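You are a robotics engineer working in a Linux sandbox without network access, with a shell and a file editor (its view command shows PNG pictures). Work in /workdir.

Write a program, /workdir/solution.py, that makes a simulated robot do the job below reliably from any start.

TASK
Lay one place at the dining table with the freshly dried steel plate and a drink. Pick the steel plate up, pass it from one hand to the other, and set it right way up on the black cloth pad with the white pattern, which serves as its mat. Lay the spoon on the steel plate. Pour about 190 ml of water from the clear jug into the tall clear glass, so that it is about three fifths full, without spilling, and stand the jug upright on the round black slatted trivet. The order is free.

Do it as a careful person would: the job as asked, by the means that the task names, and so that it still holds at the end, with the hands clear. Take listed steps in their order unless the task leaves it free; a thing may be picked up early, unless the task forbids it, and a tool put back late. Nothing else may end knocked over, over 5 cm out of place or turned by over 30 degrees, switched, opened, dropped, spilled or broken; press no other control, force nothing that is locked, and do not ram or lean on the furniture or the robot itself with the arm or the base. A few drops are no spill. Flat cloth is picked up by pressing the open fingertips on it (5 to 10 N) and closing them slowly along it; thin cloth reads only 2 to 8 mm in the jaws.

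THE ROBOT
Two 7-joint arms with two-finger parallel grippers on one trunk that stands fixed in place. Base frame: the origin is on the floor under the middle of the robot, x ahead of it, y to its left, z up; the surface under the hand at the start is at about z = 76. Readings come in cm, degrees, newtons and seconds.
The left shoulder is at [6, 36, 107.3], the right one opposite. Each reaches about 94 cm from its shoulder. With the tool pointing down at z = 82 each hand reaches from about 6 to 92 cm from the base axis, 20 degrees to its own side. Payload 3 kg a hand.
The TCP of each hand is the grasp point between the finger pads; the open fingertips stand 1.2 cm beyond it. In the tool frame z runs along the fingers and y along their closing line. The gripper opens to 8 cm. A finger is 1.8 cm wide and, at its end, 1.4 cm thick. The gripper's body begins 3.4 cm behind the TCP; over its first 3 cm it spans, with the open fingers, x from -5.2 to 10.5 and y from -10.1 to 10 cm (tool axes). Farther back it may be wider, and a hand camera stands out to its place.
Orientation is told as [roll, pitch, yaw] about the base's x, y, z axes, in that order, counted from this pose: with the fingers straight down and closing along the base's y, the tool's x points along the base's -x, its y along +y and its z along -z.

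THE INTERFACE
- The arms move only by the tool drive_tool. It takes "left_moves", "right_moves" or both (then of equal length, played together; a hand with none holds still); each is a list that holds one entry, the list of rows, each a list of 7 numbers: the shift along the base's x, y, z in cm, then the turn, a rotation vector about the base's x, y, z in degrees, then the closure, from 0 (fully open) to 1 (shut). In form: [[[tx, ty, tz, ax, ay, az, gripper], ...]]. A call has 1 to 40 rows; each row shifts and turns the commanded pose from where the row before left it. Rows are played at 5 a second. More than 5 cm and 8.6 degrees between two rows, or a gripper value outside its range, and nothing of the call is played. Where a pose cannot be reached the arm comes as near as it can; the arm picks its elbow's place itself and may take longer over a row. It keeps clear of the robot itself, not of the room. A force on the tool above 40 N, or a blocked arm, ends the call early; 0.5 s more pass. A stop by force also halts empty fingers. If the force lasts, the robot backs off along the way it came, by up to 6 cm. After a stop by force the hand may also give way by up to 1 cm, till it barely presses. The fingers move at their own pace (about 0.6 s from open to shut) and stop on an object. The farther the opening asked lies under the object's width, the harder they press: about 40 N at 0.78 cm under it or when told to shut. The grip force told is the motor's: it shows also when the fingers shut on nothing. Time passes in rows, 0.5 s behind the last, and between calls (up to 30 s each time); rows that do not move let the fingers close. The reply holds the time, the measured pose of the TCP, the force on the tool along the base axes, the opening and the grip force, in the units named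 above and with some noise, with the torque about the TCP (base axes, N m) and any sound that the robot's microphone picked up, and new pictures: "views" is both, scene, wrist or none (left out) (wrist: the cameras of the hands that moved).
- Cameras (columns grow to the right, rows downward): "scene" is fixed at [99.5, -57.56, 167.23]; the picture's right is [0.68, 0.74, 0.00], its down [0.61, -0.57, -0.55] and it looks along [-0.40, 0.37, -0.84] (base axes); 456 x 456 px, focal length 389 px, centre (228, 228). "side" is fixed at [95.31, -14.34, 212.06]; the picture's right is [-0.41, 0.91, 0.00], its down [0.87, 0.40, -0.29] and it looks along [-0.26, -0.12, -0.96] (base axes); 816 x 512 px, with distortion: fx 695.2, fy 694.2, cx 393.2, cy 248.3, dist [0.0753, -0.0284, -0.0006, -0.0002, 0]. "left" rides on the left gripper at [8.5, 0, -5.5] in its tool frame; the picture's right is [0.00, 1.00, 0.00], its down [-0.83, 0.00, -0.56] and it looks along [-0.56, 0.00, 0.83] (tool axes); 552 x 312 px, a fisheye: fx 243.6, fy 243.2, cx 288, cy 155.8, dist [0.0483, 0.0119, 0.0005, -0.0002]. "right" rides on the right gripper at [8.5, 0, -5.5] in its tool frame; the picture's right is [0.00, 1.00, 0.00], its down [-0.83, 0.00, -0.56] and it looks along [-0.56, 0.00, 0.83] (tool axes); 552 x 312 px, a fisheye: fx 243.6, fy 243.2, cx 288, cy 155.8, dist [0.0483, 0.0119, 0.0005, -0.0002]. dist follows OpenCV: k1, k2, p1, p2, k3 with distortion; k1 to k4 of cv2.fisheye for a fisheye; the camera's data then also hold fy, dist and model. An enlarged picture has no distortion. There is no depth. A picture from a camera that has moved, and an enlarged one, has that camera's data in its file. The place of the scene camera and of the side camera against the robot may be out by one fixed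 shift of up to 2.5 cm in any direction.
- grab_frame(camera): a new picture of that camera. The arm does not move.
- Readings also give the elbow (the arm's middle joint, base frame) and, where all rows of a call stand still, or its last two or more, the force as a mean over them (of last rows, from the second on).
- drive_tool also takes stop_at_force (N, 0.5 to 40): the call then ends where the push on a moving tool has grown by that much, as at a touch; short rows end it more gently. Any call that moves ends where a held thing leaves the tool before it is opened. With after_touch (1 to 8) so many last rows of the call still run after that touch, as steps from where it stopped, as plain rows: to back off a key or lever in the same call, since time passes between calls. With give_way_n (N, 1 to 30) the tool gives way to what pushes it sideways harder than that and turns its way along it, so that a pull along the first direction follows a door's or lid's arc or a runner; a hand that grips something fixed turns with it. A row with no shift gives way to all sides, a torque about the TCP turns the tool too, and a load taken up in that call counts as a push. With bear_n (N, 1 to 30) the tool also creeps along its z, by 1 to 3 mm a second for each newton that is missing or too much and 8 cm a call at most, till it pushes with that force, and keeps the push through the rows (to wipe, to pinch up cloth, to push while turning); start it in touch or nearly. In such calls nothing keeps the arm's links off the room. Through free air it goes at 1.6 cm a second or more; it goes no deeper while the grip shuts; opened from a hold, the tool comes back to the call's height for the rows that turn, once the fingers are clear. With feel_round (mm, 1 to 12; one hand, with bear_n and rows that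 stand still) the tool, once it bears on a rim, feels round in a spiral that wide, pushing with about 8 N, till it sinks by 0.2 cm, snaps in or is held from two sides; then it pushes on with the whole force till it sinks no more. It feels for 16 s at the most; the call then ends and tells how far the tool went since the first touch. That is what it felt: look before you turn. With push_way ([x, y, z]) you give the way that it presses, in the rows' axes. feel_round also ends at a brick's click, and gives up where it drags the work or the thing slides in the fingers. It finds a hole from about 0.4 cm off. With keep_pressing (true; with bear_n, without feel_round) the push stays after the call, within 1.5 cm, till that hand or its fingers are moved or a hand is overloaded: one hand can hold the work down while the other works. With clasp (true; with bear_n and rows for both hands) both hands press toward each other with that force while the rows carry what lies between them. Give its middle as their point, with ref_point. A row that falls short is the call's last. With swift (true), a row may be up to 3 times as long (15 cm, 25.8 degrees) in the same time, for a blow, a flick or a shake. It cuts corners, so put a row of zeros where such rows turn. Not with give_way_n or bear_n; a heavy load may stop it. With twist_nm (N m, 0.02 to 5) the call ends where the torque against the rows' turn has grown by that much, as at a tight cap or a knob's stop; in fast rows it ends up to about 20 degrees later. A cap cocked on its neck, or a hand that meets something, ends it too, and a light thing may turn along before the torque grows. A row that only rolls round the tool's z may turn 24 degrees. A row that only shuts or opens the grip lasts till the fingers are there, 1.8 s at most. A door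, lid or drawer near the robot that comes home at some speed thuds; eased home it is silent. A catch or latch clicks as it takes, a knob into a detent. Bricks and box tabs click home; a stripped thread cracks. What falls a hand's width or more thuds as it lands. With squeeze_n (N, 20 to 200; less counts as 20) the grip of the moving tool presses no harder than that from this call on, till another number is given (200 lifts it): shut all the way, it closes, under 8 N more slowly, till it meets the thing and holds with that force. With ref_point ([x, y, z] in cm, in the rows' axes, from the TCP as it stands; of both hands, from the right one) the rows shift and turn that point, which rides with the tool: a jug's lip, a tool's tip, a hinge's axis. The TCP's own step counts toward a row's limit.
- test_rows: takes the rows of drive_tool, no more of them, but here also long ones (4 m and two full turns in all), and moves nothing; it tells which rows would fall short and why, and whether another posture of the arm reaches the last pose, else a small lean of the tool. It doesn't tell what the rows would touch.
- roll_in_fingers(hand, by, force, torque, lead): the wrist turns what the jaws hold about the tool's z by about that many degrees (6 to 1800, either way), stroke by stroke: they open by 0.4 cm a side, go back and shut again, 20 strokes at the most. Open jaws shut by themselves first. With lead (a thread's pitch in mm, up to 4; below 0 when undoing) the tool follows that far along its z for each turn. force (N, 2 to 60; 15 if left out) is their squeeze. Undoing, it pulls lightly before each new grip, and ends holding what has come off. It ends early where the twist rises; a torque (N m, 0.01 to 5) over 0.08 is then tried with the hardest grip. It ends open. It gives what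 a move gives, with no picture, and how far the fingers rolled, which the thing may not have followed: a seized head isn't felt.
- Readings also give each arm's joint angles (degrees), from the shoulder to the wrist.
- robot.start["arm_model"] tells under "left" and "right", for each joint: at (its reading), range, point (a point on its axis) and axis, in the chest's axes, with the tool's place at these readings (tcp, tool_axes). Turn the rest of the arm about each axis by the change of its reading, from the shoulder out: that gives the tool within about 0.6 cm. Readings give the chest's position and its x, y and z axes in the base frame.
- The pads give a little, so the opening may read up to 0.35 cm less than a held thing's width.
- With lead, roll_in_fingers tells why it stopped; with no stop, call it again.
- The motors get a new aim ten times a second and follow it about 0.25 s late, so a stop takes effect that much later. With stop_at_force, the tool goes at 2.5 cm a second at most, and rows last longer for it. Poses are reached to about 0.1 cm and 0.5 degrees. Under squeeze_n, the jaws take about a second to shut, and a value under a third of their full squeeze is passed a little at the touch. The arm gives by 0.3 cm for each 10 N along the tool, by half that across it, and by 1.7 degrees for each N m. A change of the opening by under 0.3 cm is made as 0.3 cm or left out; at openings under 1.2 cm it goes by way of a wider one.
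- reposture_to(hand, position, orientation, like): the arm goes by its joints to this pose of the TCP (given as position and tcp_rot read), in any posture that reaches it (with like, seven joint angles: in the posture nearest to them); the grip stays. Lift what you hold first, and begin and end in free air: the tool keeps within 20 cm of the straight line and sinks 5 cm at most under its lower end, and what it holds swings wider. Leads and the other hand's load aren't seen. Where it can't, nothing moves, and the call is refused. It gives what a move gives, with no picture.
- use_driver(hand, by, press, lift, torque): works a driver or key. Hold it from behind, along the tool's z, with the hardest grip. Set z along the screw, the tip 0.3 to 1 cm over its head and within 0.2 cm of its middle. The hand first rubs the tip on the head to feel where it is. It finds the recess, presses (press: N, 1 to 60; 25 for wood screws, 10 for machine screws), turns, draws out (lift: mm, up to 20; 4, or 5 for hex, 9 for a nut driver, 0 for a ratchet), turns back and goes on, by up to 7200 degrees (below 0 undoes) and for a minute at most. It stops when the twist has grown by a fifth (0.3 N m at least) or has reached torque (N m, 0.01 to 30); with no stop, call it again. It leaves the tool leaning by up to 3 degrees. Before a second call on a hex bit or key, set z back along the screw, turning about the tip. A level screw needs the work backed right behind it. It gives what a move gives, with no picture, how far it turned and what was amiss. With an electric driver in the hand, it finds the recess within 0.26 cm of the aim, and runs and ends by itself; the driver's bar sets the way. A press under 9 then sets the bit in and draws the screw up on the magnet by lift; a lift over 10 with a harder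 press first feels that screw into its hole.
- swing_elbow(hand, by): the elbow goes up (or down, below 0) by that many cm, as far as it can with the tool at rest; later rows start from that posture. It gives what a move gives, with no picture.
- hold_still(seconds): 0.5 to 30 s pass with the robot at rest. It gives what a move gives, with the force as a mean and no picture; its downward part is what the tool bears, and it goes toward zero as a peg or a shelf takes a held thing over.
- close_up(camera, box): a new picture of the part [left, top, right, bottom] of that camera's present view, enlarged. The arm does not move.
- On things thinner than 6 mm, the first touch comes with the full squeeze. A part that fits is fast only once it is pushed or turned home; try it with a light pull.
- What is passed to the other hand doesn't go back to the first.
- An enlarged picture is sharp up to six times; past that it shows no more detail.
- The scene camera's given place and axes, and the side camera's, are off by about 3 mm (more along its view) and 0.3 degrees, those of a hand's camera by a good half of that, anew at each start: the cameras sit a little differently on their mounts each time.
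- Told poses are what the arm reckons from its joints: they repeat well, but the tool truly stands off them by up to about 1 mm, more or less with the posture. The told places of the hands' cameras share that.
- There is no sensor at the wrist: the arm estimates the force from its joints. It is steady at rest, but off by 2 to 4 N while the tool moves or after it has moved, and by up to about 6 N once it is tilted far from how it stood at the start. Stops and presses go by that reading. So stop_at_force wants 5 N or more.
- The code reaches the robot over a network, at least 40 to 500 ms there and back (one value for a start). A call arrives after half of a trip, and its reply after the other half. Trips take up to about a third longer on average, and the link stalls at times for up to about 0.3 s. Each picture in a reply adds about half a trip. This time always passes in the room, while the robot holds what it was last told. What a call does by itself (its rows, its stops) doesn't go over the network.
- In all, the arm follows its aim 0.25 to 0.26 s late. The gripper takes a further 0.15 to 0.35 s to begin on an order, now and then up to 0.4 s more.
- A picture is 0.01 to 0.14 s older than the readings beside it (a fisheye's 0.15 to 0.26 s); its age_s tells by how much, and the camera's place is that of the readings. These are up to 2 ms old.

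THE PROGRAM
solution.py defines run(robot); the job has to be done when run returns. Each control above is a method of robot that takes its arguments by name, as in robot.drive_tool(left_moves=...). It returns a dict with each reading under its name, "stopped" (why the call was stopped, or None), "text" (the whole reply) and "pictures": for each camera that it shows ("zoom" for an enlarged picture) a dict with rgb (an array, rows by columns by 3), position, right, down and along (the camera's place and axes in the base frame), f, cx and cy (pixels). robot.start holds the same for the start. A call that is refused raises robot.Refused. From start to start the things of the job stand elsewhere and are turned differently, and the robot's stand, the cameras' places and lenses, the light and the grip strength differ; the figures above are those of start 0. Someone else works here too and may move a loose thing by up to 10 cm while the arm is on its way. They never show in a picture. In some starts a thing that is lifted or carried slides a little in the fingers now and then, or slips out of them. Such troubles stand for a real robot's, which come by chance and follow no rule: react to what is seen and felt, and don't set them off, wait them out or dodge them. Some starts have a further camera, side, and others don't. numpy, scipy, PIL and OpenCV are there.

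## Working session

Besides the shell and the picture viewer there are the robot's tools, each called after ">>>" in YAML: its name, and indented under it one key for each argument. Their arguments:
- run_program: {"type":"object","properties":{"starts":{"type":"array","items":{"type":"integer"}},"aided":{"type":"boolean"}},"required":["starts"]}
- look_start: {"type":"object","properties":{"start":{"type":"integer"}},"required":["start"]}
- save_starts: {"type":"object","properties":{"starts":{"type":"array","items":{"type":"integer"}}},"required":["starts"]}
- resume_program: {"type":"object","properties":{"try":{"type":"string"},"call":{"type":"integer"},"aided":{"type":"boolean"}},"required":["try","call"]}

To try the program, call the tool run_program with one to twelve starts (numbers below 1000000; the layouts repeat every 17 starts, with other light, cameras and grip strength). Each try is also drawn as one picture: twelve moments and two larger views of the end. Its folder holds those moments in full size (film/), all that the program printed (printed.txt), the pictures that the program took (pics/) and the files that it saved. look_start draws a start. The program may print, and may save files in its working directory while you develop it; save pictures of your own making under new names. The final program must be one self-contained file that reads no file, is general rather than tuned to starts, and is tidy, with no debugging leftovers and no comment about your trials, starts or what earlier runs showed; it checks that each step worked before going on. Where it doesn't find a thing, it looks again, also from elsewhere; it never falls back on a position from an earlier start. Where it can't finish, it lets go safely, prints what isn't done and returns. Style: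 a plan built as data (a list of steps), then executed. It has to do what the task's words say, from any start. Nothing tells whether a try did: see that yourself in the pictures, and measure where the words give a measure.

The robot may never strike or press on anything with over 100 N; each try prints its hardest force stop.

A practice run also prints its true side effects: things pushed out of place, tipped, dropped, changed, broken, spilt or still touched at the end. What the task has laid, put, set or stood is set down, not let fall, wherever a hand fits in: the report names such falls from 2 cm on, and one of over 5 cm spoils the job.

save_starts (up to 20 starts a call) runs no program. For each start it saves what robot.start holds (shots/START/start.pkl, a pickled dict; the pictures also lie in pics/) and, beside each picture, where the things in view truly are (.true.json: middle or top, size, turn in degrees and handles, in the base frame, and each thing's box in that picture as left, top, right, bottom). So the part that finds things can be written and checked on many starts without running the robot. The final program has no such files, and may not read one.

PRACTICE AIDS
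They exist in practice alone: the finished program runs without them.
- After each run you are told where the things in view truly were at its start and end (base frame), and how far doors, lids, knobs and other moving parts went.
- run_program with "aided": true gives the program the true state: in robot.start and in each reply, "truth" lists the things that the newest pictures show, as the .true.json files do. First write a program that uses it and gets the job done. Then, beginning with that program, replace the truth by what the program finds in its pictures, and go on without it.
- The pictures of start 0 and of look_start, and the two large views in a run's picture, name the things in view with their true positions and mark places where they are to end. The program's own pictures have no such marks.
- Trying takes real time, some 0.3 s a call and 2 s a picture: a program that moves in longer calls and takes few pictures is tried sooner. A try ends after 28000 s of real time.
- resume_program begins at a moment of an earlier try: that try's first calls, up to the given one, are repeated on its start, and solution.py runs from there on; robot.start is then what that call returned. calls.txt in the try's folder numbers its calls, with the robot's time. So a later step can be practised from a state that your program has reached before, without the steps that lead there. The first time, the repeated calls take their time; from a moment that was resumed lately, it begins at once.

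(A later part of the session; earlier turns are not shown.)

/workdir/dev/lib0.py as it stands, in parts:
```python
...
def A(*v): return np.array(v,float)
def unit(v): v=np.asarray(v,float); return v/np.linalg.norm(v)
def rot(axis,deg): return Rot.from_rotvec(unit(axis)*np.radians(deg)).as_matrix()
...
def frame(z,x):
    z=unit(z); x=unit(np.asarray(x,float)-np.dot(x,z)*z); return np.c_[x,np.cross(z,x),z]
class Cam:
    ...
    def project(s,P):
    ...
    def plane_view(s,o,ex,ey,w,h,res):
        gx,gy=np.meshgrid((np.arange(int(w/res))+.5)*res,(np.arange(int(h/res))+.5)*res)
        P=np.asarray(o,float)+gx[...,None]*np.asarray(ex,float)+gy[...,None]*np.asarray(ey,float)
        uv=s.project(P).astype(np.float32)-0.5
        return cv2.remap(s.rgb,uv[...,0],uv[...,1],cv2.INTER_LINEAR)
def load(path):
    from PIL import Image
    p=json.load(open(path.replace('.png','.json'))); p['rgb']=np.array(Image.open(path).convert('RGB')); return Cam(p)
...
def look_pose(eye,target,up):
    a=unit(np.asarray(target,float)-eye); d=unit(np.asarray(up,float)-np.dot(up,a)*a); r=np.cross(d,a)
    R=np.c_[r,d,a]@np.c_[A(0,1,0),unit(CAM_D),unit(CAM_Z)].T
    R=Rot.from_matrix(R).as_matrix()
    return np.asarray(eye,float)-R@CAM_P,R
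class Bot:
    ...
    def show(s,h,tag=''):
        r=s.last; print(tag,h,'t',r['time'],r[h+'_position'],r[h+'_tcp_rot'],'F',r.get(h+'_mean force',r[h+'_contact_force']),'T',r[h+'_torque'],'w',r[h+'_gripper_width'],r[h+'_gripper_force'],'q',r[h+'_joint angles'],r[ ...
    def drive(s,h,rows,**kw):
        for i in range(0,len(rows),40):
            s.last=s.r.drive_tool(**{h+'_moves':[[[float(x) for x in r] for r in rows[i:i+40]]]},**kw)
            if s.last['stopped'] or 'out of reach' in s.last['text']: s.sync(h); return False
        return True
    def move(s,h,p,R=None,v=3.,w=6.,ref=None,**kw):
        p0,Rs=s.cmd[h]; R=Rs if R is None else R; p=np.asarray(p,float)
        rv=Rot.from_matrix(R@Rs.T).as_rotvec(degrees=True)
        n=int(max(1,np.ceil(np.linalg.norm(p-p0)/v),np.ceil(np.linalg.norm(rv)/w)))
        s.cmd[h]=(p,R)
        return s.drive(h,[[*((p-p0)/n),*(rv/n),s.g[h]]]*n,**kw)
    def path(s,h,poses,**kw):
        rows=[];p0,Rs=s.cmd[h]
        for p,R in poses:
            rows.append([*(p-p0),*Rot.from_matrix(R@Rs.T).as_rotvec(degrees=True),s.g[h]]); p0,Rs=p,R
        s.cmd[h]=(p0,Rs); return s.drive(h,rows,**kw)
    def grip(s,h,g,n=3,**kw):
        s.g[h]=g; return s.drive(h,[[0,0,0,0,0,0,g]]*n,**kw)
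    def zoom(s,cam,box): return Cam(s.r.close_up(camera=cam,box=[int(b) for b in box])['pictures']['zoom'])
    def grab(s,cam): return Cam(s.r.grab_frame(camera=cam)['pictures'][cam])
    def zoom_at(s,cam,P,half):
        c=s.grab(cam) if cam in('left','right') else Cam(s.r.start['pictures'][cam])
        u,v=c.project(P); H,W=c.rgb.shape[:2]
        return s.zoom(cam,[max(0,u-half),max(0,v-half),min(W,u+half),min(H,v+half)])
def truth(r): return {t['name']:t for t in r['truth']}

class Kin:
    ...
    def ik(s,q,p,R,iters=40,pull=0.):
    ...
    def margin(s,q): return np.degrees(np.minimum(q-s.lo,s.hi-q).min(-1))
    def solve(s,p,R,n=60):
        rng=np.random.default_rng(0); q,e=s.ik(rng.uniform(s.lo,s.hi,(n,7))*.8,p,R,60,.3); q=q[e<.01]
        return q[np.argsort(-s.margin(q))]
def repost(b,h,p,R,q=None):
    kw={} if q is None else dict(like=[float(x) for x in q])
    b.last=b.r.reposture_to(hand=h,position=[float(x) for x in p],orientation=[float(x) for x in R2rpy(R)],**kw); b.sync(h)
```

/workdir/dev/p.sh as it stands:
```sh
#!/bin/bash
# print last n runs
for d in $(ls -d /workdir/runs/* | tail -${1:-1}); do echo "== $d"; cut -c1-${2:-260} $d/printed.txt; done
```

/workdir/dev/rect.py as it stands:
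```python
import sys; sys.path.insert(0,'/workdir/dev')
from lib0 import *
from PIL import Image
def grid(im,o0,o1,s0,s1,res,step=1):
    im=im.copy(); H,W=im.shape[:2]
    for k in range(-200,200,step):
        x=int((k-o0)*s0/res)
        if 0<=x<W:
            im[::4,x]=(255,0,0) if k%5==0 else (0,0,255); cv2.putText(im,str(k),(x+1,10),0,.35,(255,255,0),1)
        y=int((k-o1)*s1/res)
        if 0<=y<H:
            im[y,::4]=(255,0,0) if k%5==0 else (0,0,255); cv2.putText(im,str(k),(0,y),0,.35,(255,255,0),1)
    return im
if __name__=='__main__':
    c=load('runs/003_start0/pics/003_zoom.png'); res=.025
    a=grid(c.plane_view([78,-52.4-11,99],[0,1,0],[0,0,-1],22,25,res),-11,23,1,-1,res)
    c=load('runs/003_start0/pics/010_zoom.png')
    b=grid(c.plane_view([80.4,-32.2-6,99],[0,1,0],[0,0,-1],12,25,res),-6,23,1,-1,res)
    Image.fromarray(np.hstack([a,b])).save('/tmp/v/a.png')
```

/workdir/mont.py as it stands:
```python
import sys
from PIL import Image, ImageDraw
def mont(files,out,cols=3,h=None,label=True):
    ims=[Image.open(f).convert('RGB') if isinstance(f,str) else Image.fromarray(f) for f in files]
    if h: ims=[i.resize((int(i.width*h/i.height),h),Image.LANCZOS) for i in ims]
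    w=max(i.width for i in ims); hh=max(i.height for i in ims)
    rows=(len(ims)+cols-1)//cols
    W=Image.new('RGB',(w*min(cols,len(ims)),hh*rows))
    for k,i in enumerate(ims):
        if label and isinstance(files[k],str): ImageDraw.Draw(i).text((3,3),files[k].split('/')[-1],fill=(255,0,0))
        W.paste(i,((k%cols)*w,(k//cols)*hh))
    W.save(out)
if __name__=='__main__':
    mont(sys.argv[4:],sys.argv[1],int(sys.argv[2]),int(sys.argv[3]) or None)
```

```bash
cd /workdir; dev/p.sh 3 200
```

```text
== /workdir/runs/006_start0
   jug [78.0, -52.4, 86.5] -90.0 0 [76.0, 97.0]
rep right t 5.5 [70.15, -58.99, 110.77] [-89.9, 0.0, 102.1] F [-2.0, 2.1, 3.1] T [-0.11, 0.51, -0.1] w 2.0 0.0 q [-97.0, 61.3, 90.3, 111.6, 118.1, 9.8, 89.0]  
pre right t 7.7 [70.18, -58.96, 88.73] [-90.2, 0.2, 101.8] F [-0.3, 3.6, 1.6] T [-0.22, 0.19, -0.25] w 2.0 0.1 q [-89.4, 75.6, 68.9, 110.5, 108.9, 25.2, 79.0]  
at right t 11.8 [78.01, -57.27, 88.8] [-90.1, 0.2, 101.8] F [-2.1, 1.9, 0.4] T [-0.15, 0.23, -0.06] w 2.0 0.0 q [-76.0, 78.6, 68.5, 95.8, 110.0, 22.5, 80.6]  
grip right t 18.4 [78.01, -57.25, 88.69] [-89.6, -0.1, 101.8] F [-1.18, 4.18, -3.38] T [-0.21, 0.67, -0.29] w 6.34 0.0 q [-75.9, 78.4, 68.5, 95.7, 110.3, 22.1, 80.7]  
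   jug [78.1, -52.7, 86.5] -87.0 0 [76.0, 97.0]
lift right t 22.7 [78.04, -57.34, 92.55] [-89.6, 1.4, 101.9] F [0.4, 2.01, -11.16] T [-0.92, 0.35, -0.11] w 6.6 0.0 q [-77.0, 74.7, 70.7, 97.2, 112.8, 20.3, 80.1]  
   jug [78.1, -53.0, 90.3] -86.0 3 [79.2, 101.3]
hold right t 31.9 [78.04, -57.34, 92.55] [-89.6, 1.4, 101.9] F [0.37, 2.01, -11.16] T [-0.93, 0.34, -0.12] w 6.6 0.2 q [-77.0, 74.7, 70.7, 97.2, 112.8, 20.3, 80.1]  
   jug [78.1, -53.0, 90.3] -86.0 3 [79.2, 101.3]
tilt 20 right t 38.0 [78.0, -57.29, 103.61] [-85.7, 20.4, 102.6] F [-1.75, 3.44, -10.46] T [-0.73, 0.37, -0.31] w 6.6 0.0 q [-77.2, 57.9, 73.3, 98.4, 121.4, 14.5, 69.2]  
   jug [78.1, -53.9, 100.0] -86.0 23 [86.9, 113.1]
tilt 40 right t 41.9 [78.04, -57.27, 103.61] [-80.4, 39.3, 105.1] F [-2.3, 3.21, -11.32] T [-0.38, 0.24, -0.18] w 6.6 0.1 q [-72.8, 49.2, 66.2, 98.6, 127.0, 16.2, 53.9]  
   jug [78.2, -55.3, 99.1] -85.0 42 [85.3, 112.9]
tilt 55 right t 45.6 [78.04, -57.3, 103.6] [-73.8, 53.0, 110.3] F [-1.18, 3.53, -11.57] T [-0.11, 0.27, -0.29] w 6.6 0.0 q [-69.2, 44.3, 61.1, 98.5, 130.8, 16.5, 41.6]  
   jug [78.2, -56.6, 98.8] -83.0 57 [85.4, 112.1]
   jug [78.1, -53.0, 90.2] -86.0 3 [79.1, 101.3]
open right t 57.3 [78.03, -57.29, 88.82] [-89.9, 0.1, 101.9] F [-0.25, 1.1, 0.77] T [-0.18, 0.25, -0.05] w 2.03 0.1 q [-75.9, 78.3, 68.4, 95.7, 110.0, 22.4, 80.9]  
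   jug [78.1, -53.0, 86.5] -86.0 0 [76.0, 97.0]
== /workdir/runs/006_start17
   jug [78.0, -52.4, 86.5] -90.0 0 [76.0, 97.0]
solution.py:16: UserWarning: Gimbal lock detected. Setting third angle to zero since it is not possible to uniquely determine all angles.
  b.grip(h,g0); repost(b,h,p-z*8+Z*22,R,np.degrees(q)); b.show(h,'rep')
rep right t 5.5 [70.37, -63.03, 111.95] [-142.0, 90.0, 56.2] F [-1.4, -0.4, -0.6] T [0.0, 0.14, -0.24] w 3.6 0.1 q [-70.7, 18.9, 41.9, 113.4, 110.8, 51.5, 40.3]  
pre right t 7.7 [70.39, -62.84, 90.1] [146.0, 89.7, -16.1] F [-2.6, 0.3, 2.0] T [-0.04, 0.39, -0.42] w 3.6 0.0 q [-64.8, 45.3, 34.3, 109.2, 111.0, 55.7, 17.0]  
at right t 11.6 [77.99, -60.36, 90.03] [149.4, 89.9, -12.8] F [0.1, 1.0, 0.5] T [-0.13, 0.12, -0.38] w 3.6 0.1 q [-55.8, 52.2, 34.4, 96.2, 113.2, 49.1, 18.6]  
grip right t 13.7 [78.01, -60.35, 90.05] [150.7, 89.8, -11.7] F [0.2, 1.33, 0.57] T [-0.22, 0.04, -0.47] w 1.56 39.9 q [-55.8, 52.2, 34.5, 96.3, 113.6, 49.0, 18.2]  
   jug [78.0, -52.4, 86.5] -89.0 0 [76.0, 97.0]
lift right t 17.7 [78.0, -60.4, 94.01] [104.9, 89.9, -57.3] F [-0.3, -1.35, -14.89] T [-1.04, -0.33, -0.18] w 1.68 39.8 q [-56.7, 47.2, 35.7, 98.3, 113.7, 47.7, 21.2]  
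   jug [76.7, -53.3, 89.2] -81.0 10 [77.1, 101.3]
hold right t 26.6 [78.01, -60.39, 94.03] [107.5, 89.9, -54.7] F [-0.21, -1.35, -14.87] T [-1.04, -0.32, -0.19] w 1.68 40.1 q [-56.7, 47.2, 35.7, 98.3, 113.7, 47.7, 21.2]  
   jug [76.7, -53.3, 89.2] -81.0 10 [77.1, 101.3]
tilt 20 right t 32.6 [78.04, -60.45, 105.02] [72.7, 70.1, -89.6] F [-1.58, 0.76, -15.09] T [-0.52, -0.33, -0.33] w 1.68 39.8 q [-55.9, 32.8, 36.8, 100.3, 110.9, 38.2, 16.8]  
   jug [76.8, -55.4, 98.0] -81.0 29 [84.1, 112.0]
tilt 40 right t 36.3 [78.03, -60.43, 105.06] [71.9, 50.0, -90.2] F [-0.81, -1.19, -12.93] T [-0.28, -0.07, -0.14] w 1.47 39.8 q [-51.8, 30.5, 34.0, 99.8, 110.5, 31.4, 1.3]  
   jug [76.8, -56.9, 97.1] -80.0 41 [82.8, 111.5]
tilt 55 right t 39.8 [78.03, -60.46, 105.06] [72.0, 35.1, -90.0] F [-1.1, 0.3, -12.9] T [-0.07, -0.1, -0.37] w 1.47 40.5 q [-48.6, 29.3, 31.8, 99.3, 112.3, 26.5, -12.5]  
   jug [76.8, -59.0, 96.4] -76.0 55 [82.5, 110.4]
   jug [76.6, -53.3, 89.2] -81.0 10 [77.1, 101.3]
open right t 51.5 [77.95, -60.49, 90.23] [-100.5, 88.5, 97.4] F [-1.65, 0.45, -0.94] T [0.02, 0.13, -0.42] w 3.6 0.0 q [-56.5, 52.3, 35.2, 96.3, 112.6, 48.8, 20.1]  
   jug [76.7, -52.8, 86.5] -82.0 0 [76.0, 97.0]
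== /workdir/runs/006_start34
   jug [78.0, -52.4, 86.5] -90.0 0 [76.0, 97.0]
rep right t 5.7 [70.03, -58.0, 116.59] [-90.1, -0.1, 97.9] F [-0.9, -1.0, 0.9] T [0.56, 0.55, 0.37] w 3.63 0.2 q [-98.5, 52.5, 93.1, 110.0, 134.5, 9.9, 82.2]  
pre right t 7.8 [70.1, -57.99, 94.4] [-90.2, 0.0, 98.0] F [-0.7, -0.5, 1.6] T [0.56, 0.45, 0.58] w 3.63 0.0 q [-90.2, 66.1, 70.9, 114.7, 124.8, 27.7, 73.0]  
at right t 11.7 [78.03, -56.9, 94.41] [-90.0, -0.1, 97.9] F [-0.1, -0.8, 2.1] T [0.55, 0.46, 0.42] w 3.63 0.0 q [-76.1, 69.1, 68.3, 99.0, 125.9, 24.4, 74.5]  
grip right t 14.5 [78.06, -56.87, 94.36] [-89.9, 0.0, 98.0] F [0.16, -1.48, 1.75] T [0.35, 0.39, 0.43] w 1.76 23.8 q [-76.0, 69.0, 68.2, 99.0, 125.9, 24.3, 74.6]  
   jug [78.0, -52.4, 86.5] -90.0 0 [76.0, 97.1]
lift right t 18.5 [78.14, -57.0, 98.48] [-89.6, 0.3, 98.1] F [0.54, 0.39, -11.92] T [0.09, 0.33, 0.34] w 1.63 24.0 q [-77.1, 65.1, 70.7, 99.4, 128.3, 21.7, 75.6]  
   jug [78.1, -54.4, 89.6] -92.0 17 [77.0, 102.2]
hold right t 27.4 [78.14, -57.0, 98.48] [-89.6, 0.3, 98.1] F [0.53, 0.39, -11.9] T [0.09, 0.35, 0.33] w 1.63 23.7 q [-77.1, 65.1, 70.7, 99.4, 128.3, 21.7, 75.6]  
   jug [78.1, -54.4, 89.6] -92.0 17 [77.0, 102.2]
open right t 32.7 [78.15, -56.82, 94.68] [-89.9, 0.1, 98.0] F [-0.11, -0.51, 1.69] T [0.56, 0.38, 0.55] w 3.65 0.1 q [-76.0, 68.9, 68.5, 98.9, 126.2, 24.0, 74.3]  
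   jug [78.3, -52.4, 86.5] -93.0 0 [76.0, 97.0]
```

```bash
cd /workdir; cat > solution.py <<'E'
import sys,os; sys.path.insert(0,'/workdir/dev')
from lib0 import *
def run(robot):
    b=Bot(robot); T=truth(robot.start); h='right'; K=Kin(robot.start,h)
    def jug():
        r=b.r.grab_frame(camera='scene'); t=truth(r)['water jug']; p,R=b.pose(h)
        print('   jug',t['centre'],t['yaw'],t['tilt'],'in hand',(R.T@(A(*t['centre'])-p)).round(2), {k:v for k,v in truth(r)['tall glass'].items() if k not in('name','size','foot_top_z')}); return t
    t=jug(); u=A(np.cos(np.radians(t['yaw'])),np.sin(np.radians(t['yaw'])),0); J=A(*t['centre'][:2],76)-2.2*u; Z=A(0,0,1)
    G=A(*T['tall glass']['centre'][:2],76)
    tg=np.cross(Z,u)
    def zt(phi): return tg*np.cos(np.radians(phi))-u*np.sin(np.radians(phi))
    R=frame(zt(8),u); p=J+u*6.9+Z*12.8; g0,g1=.75,0
    z=R[:,2]
    q=K.solve(p-z*8,R)[0]; q=K.ik(q,p-z*8+Z*22,R,60,.2)[0][0]
    b.grip(h,g0); repost(b,h,p-z*8+Z*22,R,np.degrees(q))
    b.move(h,p-z*8,R); b.move(h,p,R,v=1,stop_at_force=12)
    b.grip(h,g1,5); b.show(h,'grip'); jug()
    b.move(h,p+A(0,0,4),v=.5); b.show(h,'lift'); t=jug()
    pl,Rl=look_pose(G+A(-18,20,24),G+Z*9,Z); b.move('left',pl,Rl); b.show('left')
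    c=b.grab('left'); uv=c.project(G+Z*11); box=[uv[0]-90,uv[1]-90,uv[0]+90,uv[1]+90]
    tip=J-u*6.3+Z*21
    def pose(a,dz):
        Q=rot(-tg,a); s=G+u*1.0+Z*dz
        return s+Q@(p-tip),Q@R
    b.move(h,*pose(0,36),v=1.5)
    b.move(h,*pose(30,24),v=1.5,w=3); jug()
    b.move(h,*pose(55,16),v=1.5,w=3); jug()
    for a in list(range(58,78,2)):
        b.move(h,*pose(a,15),w=.5,v=.5); b.last=robot.hold_still(seconds=1); b.show(h,'tilt %d'%a); jug(); b.zoom('left',box)
        b.last=robot.hold_still(seconds=2); print('      F',b.last['right_mean force'])
    b.zoom_at('scene',G+Z*12,60)
    b.move(h,*pose(55,16),v=1.5,w=3); b.zoom('left',box)
    b.move(h,*pose(30,24),v=1.5,w=3);b.move(h,*pose(0,36),v=1.5,w=3); b.move(h,p+Z*15,R,v=1.5)
    b.move(h,p,v=1); b.grip(h,g0,5); b.move(h,p-z*8)
    jug(); b.zoom('left',box); b.zoom_at('scene',G+Z*6,35); b.zoom_at('scene',J+Z*8,50)
E
```

```text
(no output)
```

>>> run_program:
  starts: [0]
  aided: true

```text
start 0: the program ran to its end; ended at 114 s after 79 calls; force stops 0; side effects: none; picture: runs/007_start0/film.png
truly, at the start (base frame, cm): steel plate middle [53.5, -45.0, 77.4], turned -175.0 degrees; pot holder middle [48.5, -17.9, 76.9]; spoon middle [70.0, -2.0, 76.8], turned -90.0 degrees; water jug middle [78.0, -52.4, 86.5], turned -90.0 degrees; tall glass middle [80.4, -32.2, 82.3], turned -107.0 degrees; trivet middle [88.6, -17.2, 76.9], turned -178.0 degrees
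truly, at the end (base frame, cm): steel plate middle [53.5, -45.0, 77.4], turned -175.0 degrees; pot holder middle [48.5, -17.9, 76.9]; spoon middle [70.0, -2.0, 76.8], turned -90.0 degrees; water jug middle [78.1, -52.9, 86.5], turned -87.0 degrees; tall glass middle [80.4, -32.2, 82.3], turned -107.0 degrees; trivet middle [88.6, -17.2, 76.9], turned -178.0 degrees; lid middle [84.9, -2.6, 77.1], turned -44.0 degrees; toothpick tube middle [86.3, -1.1, 77.1], turned -44.0 degrees; red cloth middle [100.8, -45.1, 77.3], its own corners [[95.7, -32.0, 76.3], [93.1, -46.9, 76.6], [95.1, -54.2, 78.3], [106.6, -34.9, 78.1]], 51% lying open; bag of snacks middle [89.6, 10.4, 79.2]
85.0 63 in hand [-4.27  2.18  0.77] {'centre': [80.4, -32.2, 82.3], 'yaw': -107.0, 'tilt': 0}
      F [-2.57, 3.0, -10.34]
tilt 64 right t 55.3 [80.47, -46.31, 99.0] [-74.4, 62.5, 107.5] F [-0.35, -0.48, -11.17] T [0.21, 0.32, 0.2] w 6.63 0.0 q [-50.4, 39.5, 45.7, 103.0, 159.5, 30.9, 15.2]  
   jug [80.6, -46.4, 94.2] -85.0 66 in hand [-4.2   2.22  0.72] {'centre': [80.4, -32.2, 82.3], 'yaw': -107.0, 'tilt': 0}
      F [-0.34, -0.48, -11.18]
tilt 66 right t 61.5 [80.41, -46.11, 99.44] [-72.7, 64.0, 109.2] F [-1.16, 0.66, -12.8] T [0.21, 0.05, 0.01] w 6.63 0.1 q [-49.9, 38.6, 45.4, 103.0, 159.7, 30.3, 14.1]  
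   jug [80.5, -46.3, 94.6] -83.0 67 in hand [-4.26  2.2   0.71] {'centre': [80.4, -32.2, 82.3], 'yaw': -107.0, 'tilt': 0}
      F [-1.14, 0.65, -12.81]
tilt 68 right t 67.8 [80.47, -45.79, 99.85] [-71.2, 65.9, 110.6] F [-0.87, 2.81, -10.55] T [0.18, 0.33, -0.16] w 6.63 0.0 q [-49.0, 37.6, 44.6, 103.1, 160.9, 30.2, 12.2]  
   jug [80.6, -46.2, 95.0] -83.0 69 in hand [-4.25  2.25  0.74] {'centre': [80.4, -32.2, 82.3], 'yaw': -107.0, 'tilt': 0}
      F [-0.87, 2.8, -10.55]
tilt 70 right t 74.0 [80.43, -45.49, 100.33] [-69.3, 67.8, 112.3] F [0.92, 2.4, -9.96] T [0.04, 0.38, -0.19] w 6.63 0.1 q [-48.1, 36.6, 43.9, 103.3, 162.0, 30.0, 10.3]  
   jug [80.6, -46.0, 95.5] -82.0 71 in hand [-4.27  2.18  0.79] {'centre': [80.4, -32.2, 82.3], 'yaw': -107.0, 'tilt': 0}
      F [0.92, 2.42, -9.94]
tilt 72 right t 80.3 [80.5, -45.12, 100.7] [-66.9, 69.5, 114.5] F [-1.7, 3.62, -11.86] T [0.14, 0.17, -0.26] w 6.63 0.1 q [-47.0, 35.7, 43.1, 103.2, 163.3, 29.5, 8.4]  
   jug [80.6, -45.8, 95.9] -81.0 73 in hand [-4.26  2.19  0.73] {'centre': [80.4, -32.2, 82.3], 'yaw': -107.0, 'tilt': 0}
      F [-1.72, 3.64, -11.89]
tilt 74 right t 86.4 [80.51, -44.77, 101.15] [-65.0, 71.3, 116.4] F [-0.62, 3.93, -11.19] T [0.22, 0.38, -0.34] w 6.63 0.2 q [-40.1, 31.9, 35.5, 103.8, 163.5, 30.8, 11.9]  
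   jug [80.6, -45.6, 96.4] -80.0 75 in hand [-4.25  2.17  0.7 ] {'centre': [80.4, -32.2, 82.3], 'yaw': -107.0, 'tilt': 0}
      F [-0.62, 3.93, -11.04]
tilt 76 right t 92.7 [80.43, -44.4, 101.54] [-61.8, 73.3, 119.2] F [-2.04, 2.11, -9.99] T [0.26, 0.34, -0.14] w 6.63 0.1 q [-26.2, 27.6, 20.4, 104.7, 164.0, 32.4, 17.7]  
   jug [80.6, -45.4, 96.8] -79.0 77 in hand [-4.27  2.17  0.78] {'centre': [80.4, -32.2, 82.3], 'yaw': -107.0, 'tilt': 0}
      F [-2.03, 2.11, -9.74]
   jug [78.1, -52.9, 86.5] -87.0 0 in hand [-4.22  2.28  8.7 ] {'centre': [80.4, -32.2, 82.3], 'yaw': -107.0, 'tilt': 0}
```

```bash
cd /workdir; python3 mont.py /tmp/v/a.png 4 420 $(ls runs/007_start0/pics/*_zoom.png | tail -8)
```

```text
(no output)
```

View /tmp/v/a.png

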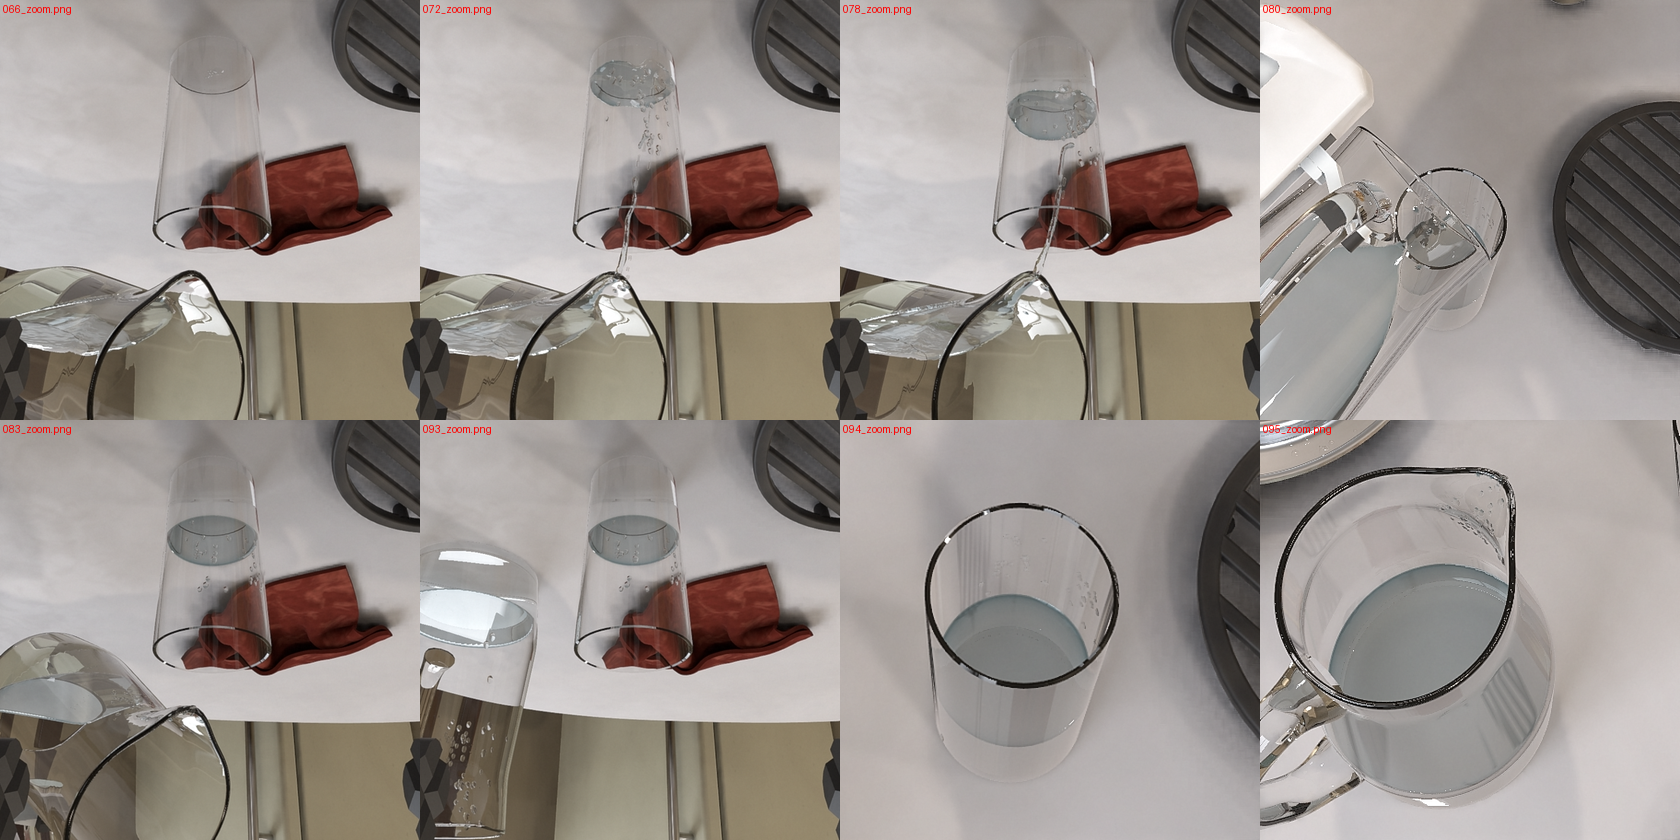

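```bash
cd /workdir
cat > /tmp/r.py <<'E'
import sys,glob; sys.path.insert(0,'/workdir/dev')
from rect import *
c=load('runs/003_start0/pics/020_zoom.png'); res=.035
a=grid(c.plane_view([53.5-12.5,-45-12.5,78.5],[0,1,0],[1,0,0],25,25,res),-12.5,-12.5,1,1,res)
c=load('runs/003_start0/pics/015_zoom.png'); print(c.pos)
d=unit(A(53.5,-45,0)-c.pos*[1,1,0]); e=np.cross([0,0,1],d)
b=grid(c.plane_view(A(53.5,-45,82)-12.5*e,e,[0,0,-1],25,10,res),-12.5,6,1,-1,res)
c=load('runs/002_start0/pics/002_zoom.png')
d=grid(c.plane_view([53.5-12.5,-45-12.5,78.5],[0,1,0],[1,0,0],25,25,res),-12.5,-12.5,1,1,res)
Image.fromarray(np.vstack([np.hstack([a,d]),np.hstack([b,b*0])])).save('/tmp/v/a.png')
E
python3 /tmp/r.py
```

```text
[ 16.68 -65.34  87.05]
```

View /tmp/v/a.png

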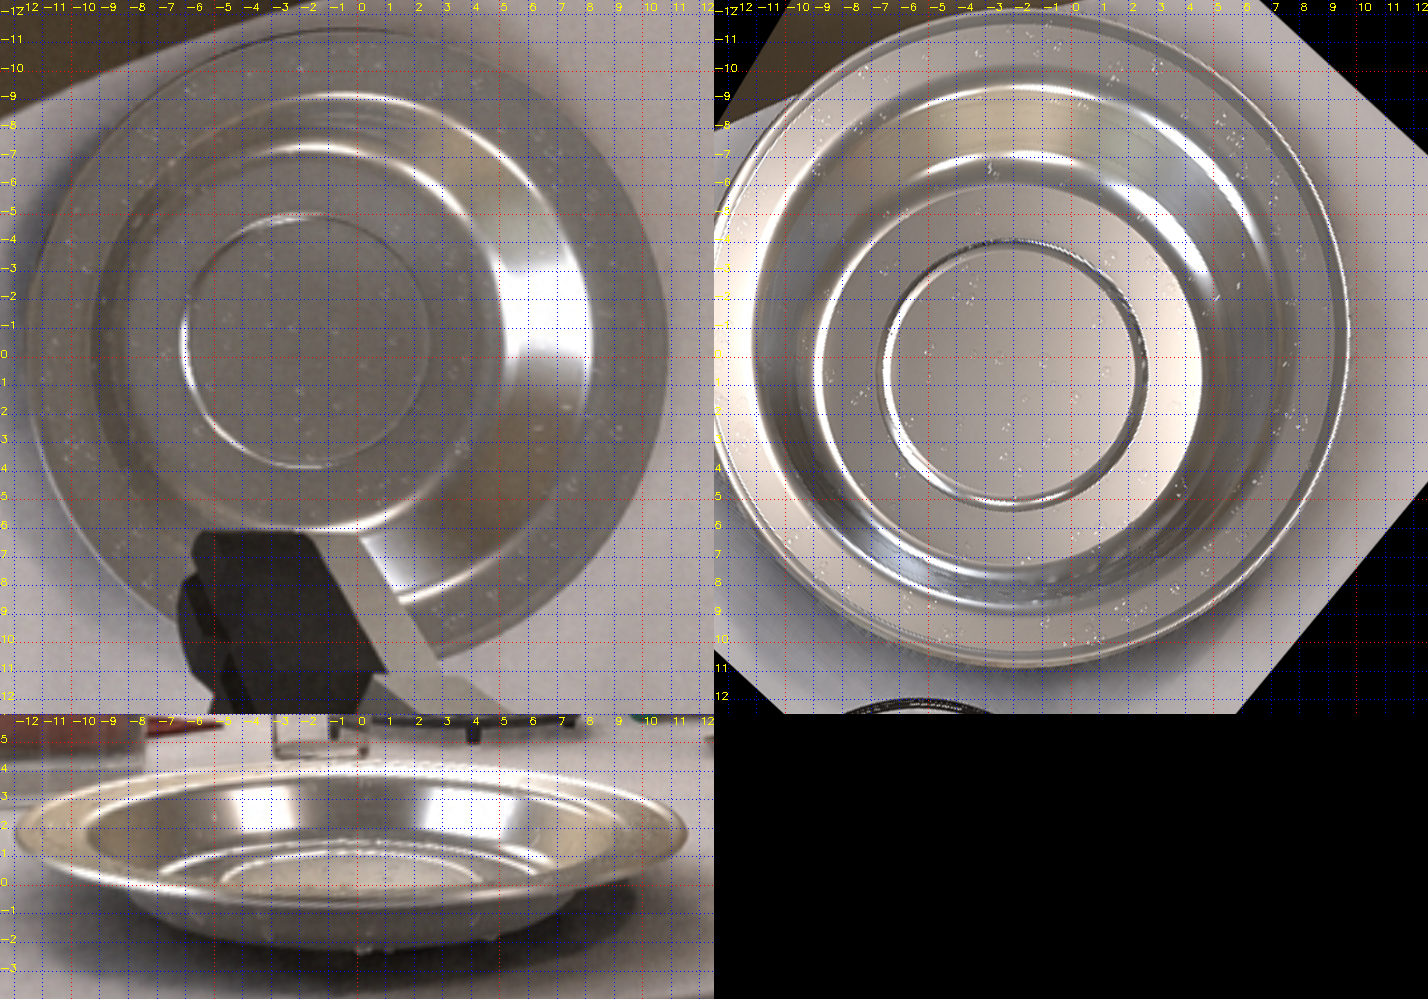

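```bash
cd /workdir; cat > solution.py <<'E'
import sys,os; sys.path.insert(0,'/workdir/dev')
from lib0 import *
Z=A(0,0,1)
def scoop(C,d,beta,a,w,flip,off=0,ins=.6):
    be,ar=np.radians(beta),np.radians(a)
    E=C+d*(-6.9+18.4*np.cos(be)-2.5*np.sin(be)+off)+Z*(18.4*np.sin(be)+2.5*np.cos(be))
    z=-d*np.sin(ar)-Z*np.cos(ar); n=Z*np.sin(ar)-d*np.cos(ar)
    return E+ins*z+n*w/2, np.c_[np.cross(flip*n,z),flip*n,z]
def run(robot):
    b=Bot(robot); T=truth(robot.start); K={h:Kin(robot.start,h) for h in('left','right')}
    def plate(h):
        r=b.r.grab_frame(camera='scene'); t=truth(r)['steel plate']; p,R=b.pose(h)
        print('   plate',t['centre'],t['yaw'],t['tilt'],'in hand',(R.T@(A(*t['centre'])-p)).round(2),truth(r).get('pot holder',{}).get('centre')); return t
    def wpath(h,keys,n):
        rows=[];p0,Rs=b.cmd[h]
        for p,R,w in keys:
            g=float(np.clip(1-w/8,0,1)); rows.append([*(p-p0),*Rot.from_matrix(R@Rs.T).as_rotvec(degrees=True),g]); p0,Rs=p,R
        b.cmd[h]=(p0,Rs); b.g[h]=g; b.drive(h,rows)
    C=A(*T['steel plate']['centre'][:2],76); d=unit([-.2,-1,0]); h='right'
    best=None
    for flip in(1,-1):
        q=K[h].solve(*scoop(C,d,22,68,0,flip))
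        if len(q) and (best is None or K[h].margin(q[0])>best[0]): best=(K[h].margin(q[0]),flip,q[0])
    _,flip,q=best
    p,R=scoop(C,d,0,41,8,flip,1.5)
    repost(b,h,p+Z*25,R,np.degrees(K[h].ik(q,p+Z*25,R,60,.2)[0][0])); b.move(h,p+Z*5,R); b.move(h,p,R,v=1,stop_at_force=8); b.show(h,'down')
    b.move(h,*scoop(C,d,0,41,8,flip,0),v=.5); b.show(h,'in'); plate(h); b.grab(h)
    f=lambda s:(*scoop(C,d,22*s,41+27*s,8-6.5*s**2,flip),8-6.5*s**2)
    wpath(h,[f(s) for s in np.linspace(0,.5,11)[1:]],0); b.show(h,'half'); plate(h); b.grab(h)
    wpath(h,[f(s) for s in np.linspace(.5,1,11)[1:]],0); b.show(h,'up'); plate(h); b.grab(h)
    b.g[h]=1; b.move(h,*scoop(C,d,22,68,.2,flip),v=.25); b.grip(h,1); b.show(h,'shut'); plate(h); b.grab(h); b.zoom_at('scene',C+d*8+Z*8,60)
    p,R=b.cmd[h]; b.move(h,p+Z*15,v=1.5); b.show(h,'lift'); plate(h)
    H=A(48,-3,108)
    pr,Rr=scoop(H,A(0,-1,0),0,90,0,flip); b.move(h,pr,Rr,v=2,w=4); b.show(h,'offer'); t=plate(h); b.grab(h)
    h='left'; best=None; H2=A(*t['centre'])-Z*1.35
    for fl in(1,-1):
        q=K[h].solve(*scoop(H2,A(0,1,0),0,90,0,fl))
        if len(q) and (best is None or K[h].margin(q[0])>best[0]): best=(K[h].margin(q[0]),fl,q[0])
    _,fl,q=best
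    print('collide?',b.pose('left')[0])
    p,R=scoop(H2,A(0,1,0),0,90,0,fl,ins=.9); p=p-Z*1.35*np.sin(np.radians(t['tilt']))*8.5
    repost(b,h,p+A(0,12,0),R,np.degrees(q)); b.grab(h); b.move(h,p,R,v=1.5); b.show(h,'meet'); b.grab(h); b.grip(h,1); b.show(h,'take'); b.show('right'); plate(h)
    b.grip('right',.3); b.move('right',pr+A(0,-12,0)); b.show(h,'has'); plate(h)
    C=A(*T['pot holder']['centre'][:2],77.0); d=unit([-.2,1,0])
    p,R=scoop(C,d,20,70,0,fl,ins=.9); b.move(h,p+Z*10,R,v=2,w=4); b.move(h,p,R,v=.7); b.show(h,'touch'); plate(h)
    f=lambda s:(*scoop(C,d,20*s,50+20*s,8-6.5*s**2,fl,ins=.9),8-6.5*s**2)
    wpath(h,[f(s) for s in np.linspace(1,.5,11)],0); b.show(h,'half'); plate(h)
    wpath(h,[f(s) for s in np.linspace(.5,0,11)[1:]],0); b.show(h,'down'); plate(h)
    b.move(h,*scoop(C,d,0,50,8,fl,3,ins=.9),v=.5); b.move(h,b.cmd[h][0]+Z*15); plate(h)
E
sed -i 's/    H=A(48,-3,108)/    b.move("left",A(45,35,120)); H=A(48,-3,108)/' solution.py
```

```text
(no output)
```

>>> run_program:
  starts: [0]
  aided: true

```text
start 0: the program ran to its end; ended at 59 s after 42 calls; force stops 0; side effects: none; picture: runs/008_start0/film.png
truly, at the start (base frame, cm): steel plate middle [53.5, -45.0, 77.4], turned -175.0 degrees; pot holder middle [48.5, -17.9, 76.9]; spoon middle [70.0, -2.0, 76.8], turned -90.0 degrees; water jug middle [78.0, -52.4, 86.5], turned -90.0 degrees; tall glass middle [80.4, -32.2, 82.3], turned -107.0 degrees; trivet middle [88.6, -17.2, 76.9], turned -178.0 degrees
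truly, at the end (base frame, cm): steel plate middle [49.9, -20.9, 79.1], turned -152.0 degrees; pot holder middle [48.5, -18.0, 76.9]; spoon middle [70.0, -2.0, 76.8], turned -90.0 degrees; water jug middle [78.0, -52.4, 86.5], turned -90.0 degrees; tall glass middle [80.4, -32.2, 82.3], turned -107.0 degrees; trivet middle [88.6, -17.2, 76.9], turned -178.0 degrees; lid middle [84.9, -2.6, 77.1], turned -44.0 degrees
76.0 21 in hand [-0.07 -1.45 12.07] [48.5, -17.9, 76.9]
shut right t 17.3 [51.76, -53.37, 85.05] [67.6, -0.1, -11.2] F [-1.16, 1.21, -0.02] T [-0.07, -0.09, -0.05] w 0.18 39.9 q [-25.6, 34.3, -15.4, 116.1, 60.5, 89.8, -66.9]  
   plate [54.0, -42.7, 79.8] -177.0 20 in hand [-0.12 -0.7  12.08] [48.5, -17.9, 76.9]
lift right t 20.5 [51.79, -53.34, 100.04] [67.8, 0.0, -11.3] F [-0.5, -0.2, -2.1] T [-0.09, 0.14, -0.18] w 0.18 39.6 q [-23.7, 16.4, -18.6, 118.9, 56.7, 96.9, -54.0]  
   plate [54.0, -42.6, 94.7] -177.0 21 in hand [-0.06 -0.8  12.17] [48.5, -17.9, 76.9]
offer right t 28.4 [48.01, -13.91, 110.58] [89.8, 0.2, 0.0] F [-0.5, 0.9, -1.2] T [-0.43, 0.02, 0.1] w 0.18 40.1 q [-0.8, -7.7, 3.0, 145.0, 91.8, 88.7, -47.1]  
   plate [48.0, -1.7, 109.6] -164.0 1 in hand [ 1.000e-02 -9.400e-01  1.221e+01] [48.5, -17.9, 76.9]
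collide? [ 45.01  34.95 120.1 ]
meet left t 34.4 [47.93, 8.82, 110.54] [-90.2, -0.1, 0.0] F [1.3, 4.2, -0.7] T [-0.12, 0.26, -0.08] w 8.01 0.2 q [61.6, -10.5, -49.8, 143.9, 93.8, 76.0, -48.5]  
take left t 37.2 [47.95, 8.81, 110.55] [-88.8, 0.2, 0.1] F [0.87, 3.51, 0.15] T [0.77, 0.45, 0.03] w 0.34 39.9 q [61.4, -11.3, -49.1, 143.8, 92.9, 74.2, -47.5]  
 right t 37.2 [48.02, -13.94, 110.61] [89.9, -0.1, -0.1] F [-0.8, 0.22, 1.87] T [-0.28, -0.05, 0.08] w 0.18 40.3 q [-0.9, -7.7, 3.0, 145.0, 91.8, 88.8, -47.4]  
   plate [48.0, -1.8, 109.4] -164.0 0 in hand [-0.04  0.93 10.63] [48.5, -17.9, 76.9]
has left t 40.9 [47.92, 8.79, 110.59] [-89.8, -0.1, 0.0] F [1.0, 3.2, 0.6] T [0.18, 0.22, -0.01] w 0.21 40.1 q [61.5, -10.8, -49.6, 143.9, 93.6, 75.5, -48.2]  
   plate [48.0, -1.9, 110.6] -164.0 6 in hand [-0.08 -0.05 10.69] [48.5, -17.9, 76.9]
touch left t 47.8 [46.7, -9.4, 85.29] [-69.8, 0.0, 11.2] F [0.7, 3.1, 1.4] T [0.2, 0.35, 0.05] w 0.21 40.5 q [73.2, 31.9, -32.4, 129.4, 137.1, 61.9, -60.5]  
   plate [48.8, -19.2, 81.6] -154.0 14 in hand [-0.16  0.   10.68] [48.5, -17.9, 76.9]
half left t 51.6 [46.72, -9.65, 84.94] [-60.2, 0.0, 11.2] F [0.7, 3.5, 0.2] T [-0.09, 0.3, 0.07] w 6.42 0.1 q [75.6, 30.9, -32.7, 126.6, 130.9, 50.1, -54.3]  
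   plate [49.9, -20.9, 79.1] -152.0 2 in hand [-0.93 -0.72 13.01] [48.5, -18.0, 76.9]
down left t 54.4 [46.77, -9.81, 81.85] [-50.1, 0.1, 11.0] F [0.2, 1.5, 1.0] T [0.0, 0.22, 0.25] w 7.93 0.2 q [77.9, 35.5, -32.8, 122.2, 124.3, 42.0, -46.0]  
   plate [49.9, -20.9, 79.1] -152.0 2 in hand [-0.96 -5.26 10.57] [48.5, -18.0, 76.9]
   plate [49.9, -20.9, 79.1] -152.0 2 in hand [-1.03  4.38 22.57] [48.5, -18.0, 76.9]
```

```bash
cd /workdir; head -12 runs/008_start0/printed.txt | cut -c1-170; python3 mont.py /tmp/v/a.png 3 312 $(ls runs/008_start0/pics/*_{right,left,zoom}.png | grep -v 000_ | sort)
```

```text
down right t 6.5 [51.61, -54.32, 80.65] [41.0, -0.1, -11.2] F [-0.7, 0.2, 0.5] T [-0.06, -0.06, 0.06] w 8.01 0.1 q [-13.9, 29.3, -19.2, 124.1, 55.9, 62.2, -63.6]  
in right t 7.9 [51.89, -52.86, 80.59] [41.0, -0.1, -11.2] F [0.5, 1.8, -0.3] T [-0.18, -0.12, 0.07] w 8.01 0.0 q [-12.9, 28.6, -18.4, 125.3, 56.8, 60.9, -63.1]  
   plate [53.5, -45.0, 77.4] -175.0 0 in hand [-0.05  3.96  7.67] [48.5, -17.9, 76.9]
half right t 11.3 [51.81, -53.07, 84.19] [54.5, 0.0, -11.2] F [-0.1, 0.6, -0.3] T [-0.02, 0.06, -0.07] w 6.42 0.2 q [-19.3, 28.9, -17.5, 121.4, 57.9, 76.5, -64.5]  
   plate [53.7, -43.8, 78.5] -176.0 10 in hand [-0.05  0.86 11.01] [48.5, -17.9, 76.9]
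up right t 14.4 [51.86, -53.12, 85.68] [67.9, -0.1, -11.2] F [-0.8, 0.9, 0.6] T [-0.07, 0.15, -0.05] w 1.51 0.0 q [-25.5, 33.5, -15.4, 116.4, 60.5, 90.2, -66.4]  
   plate [54.0, -42.7, 79.8] -176.0 21 in hand [-0.07 -1.45 12.07] [48.5, -17.9, 76.9]
shut right t 17.3 [51.76, -53.37, 85.05] [67.6, -0.1, -11.2] F [-1.16, 1.21, -0.02] T [-0.07, -0.09, -0.05] w 0.18 39.9 q [-25.6, 34.3, -15.4, 116.1, 60.5, 89.8, -66.9]  
   plate [54.0, -42.7, 79.8] -177.0 20 in hand [-0.12 -0.7  12.08] [48.5, -17.9, 76.9]
lift right t 20.5 [51.79, -53.34, 100.04] [67.8, 0.0, -11.3] F [-0.5, -0.2, -2.1] T [-0.09, 0.14, -0.18] w 0.18 39.6 q [-23.7, 16.4, -18.6, 118.9, 56.7, 96.9, -54.0]  
   plate [54.0, -42.6, 94.7] -177.0 21 in hand [-0.06 -0.8  12.17] [48.5, -17.9, 76.9]
offer right t 28.4 [48.01, -13.91, 110.58] [89.8, 0.2, 0.0] F [-0.5, 0.9, -1.2] T [-0.43, 0.02, 0.1] w 0.18 40.1 q [-0.8, -7.7, 3.0, 145.0, 91.8, 88.7, -47.1]  
```

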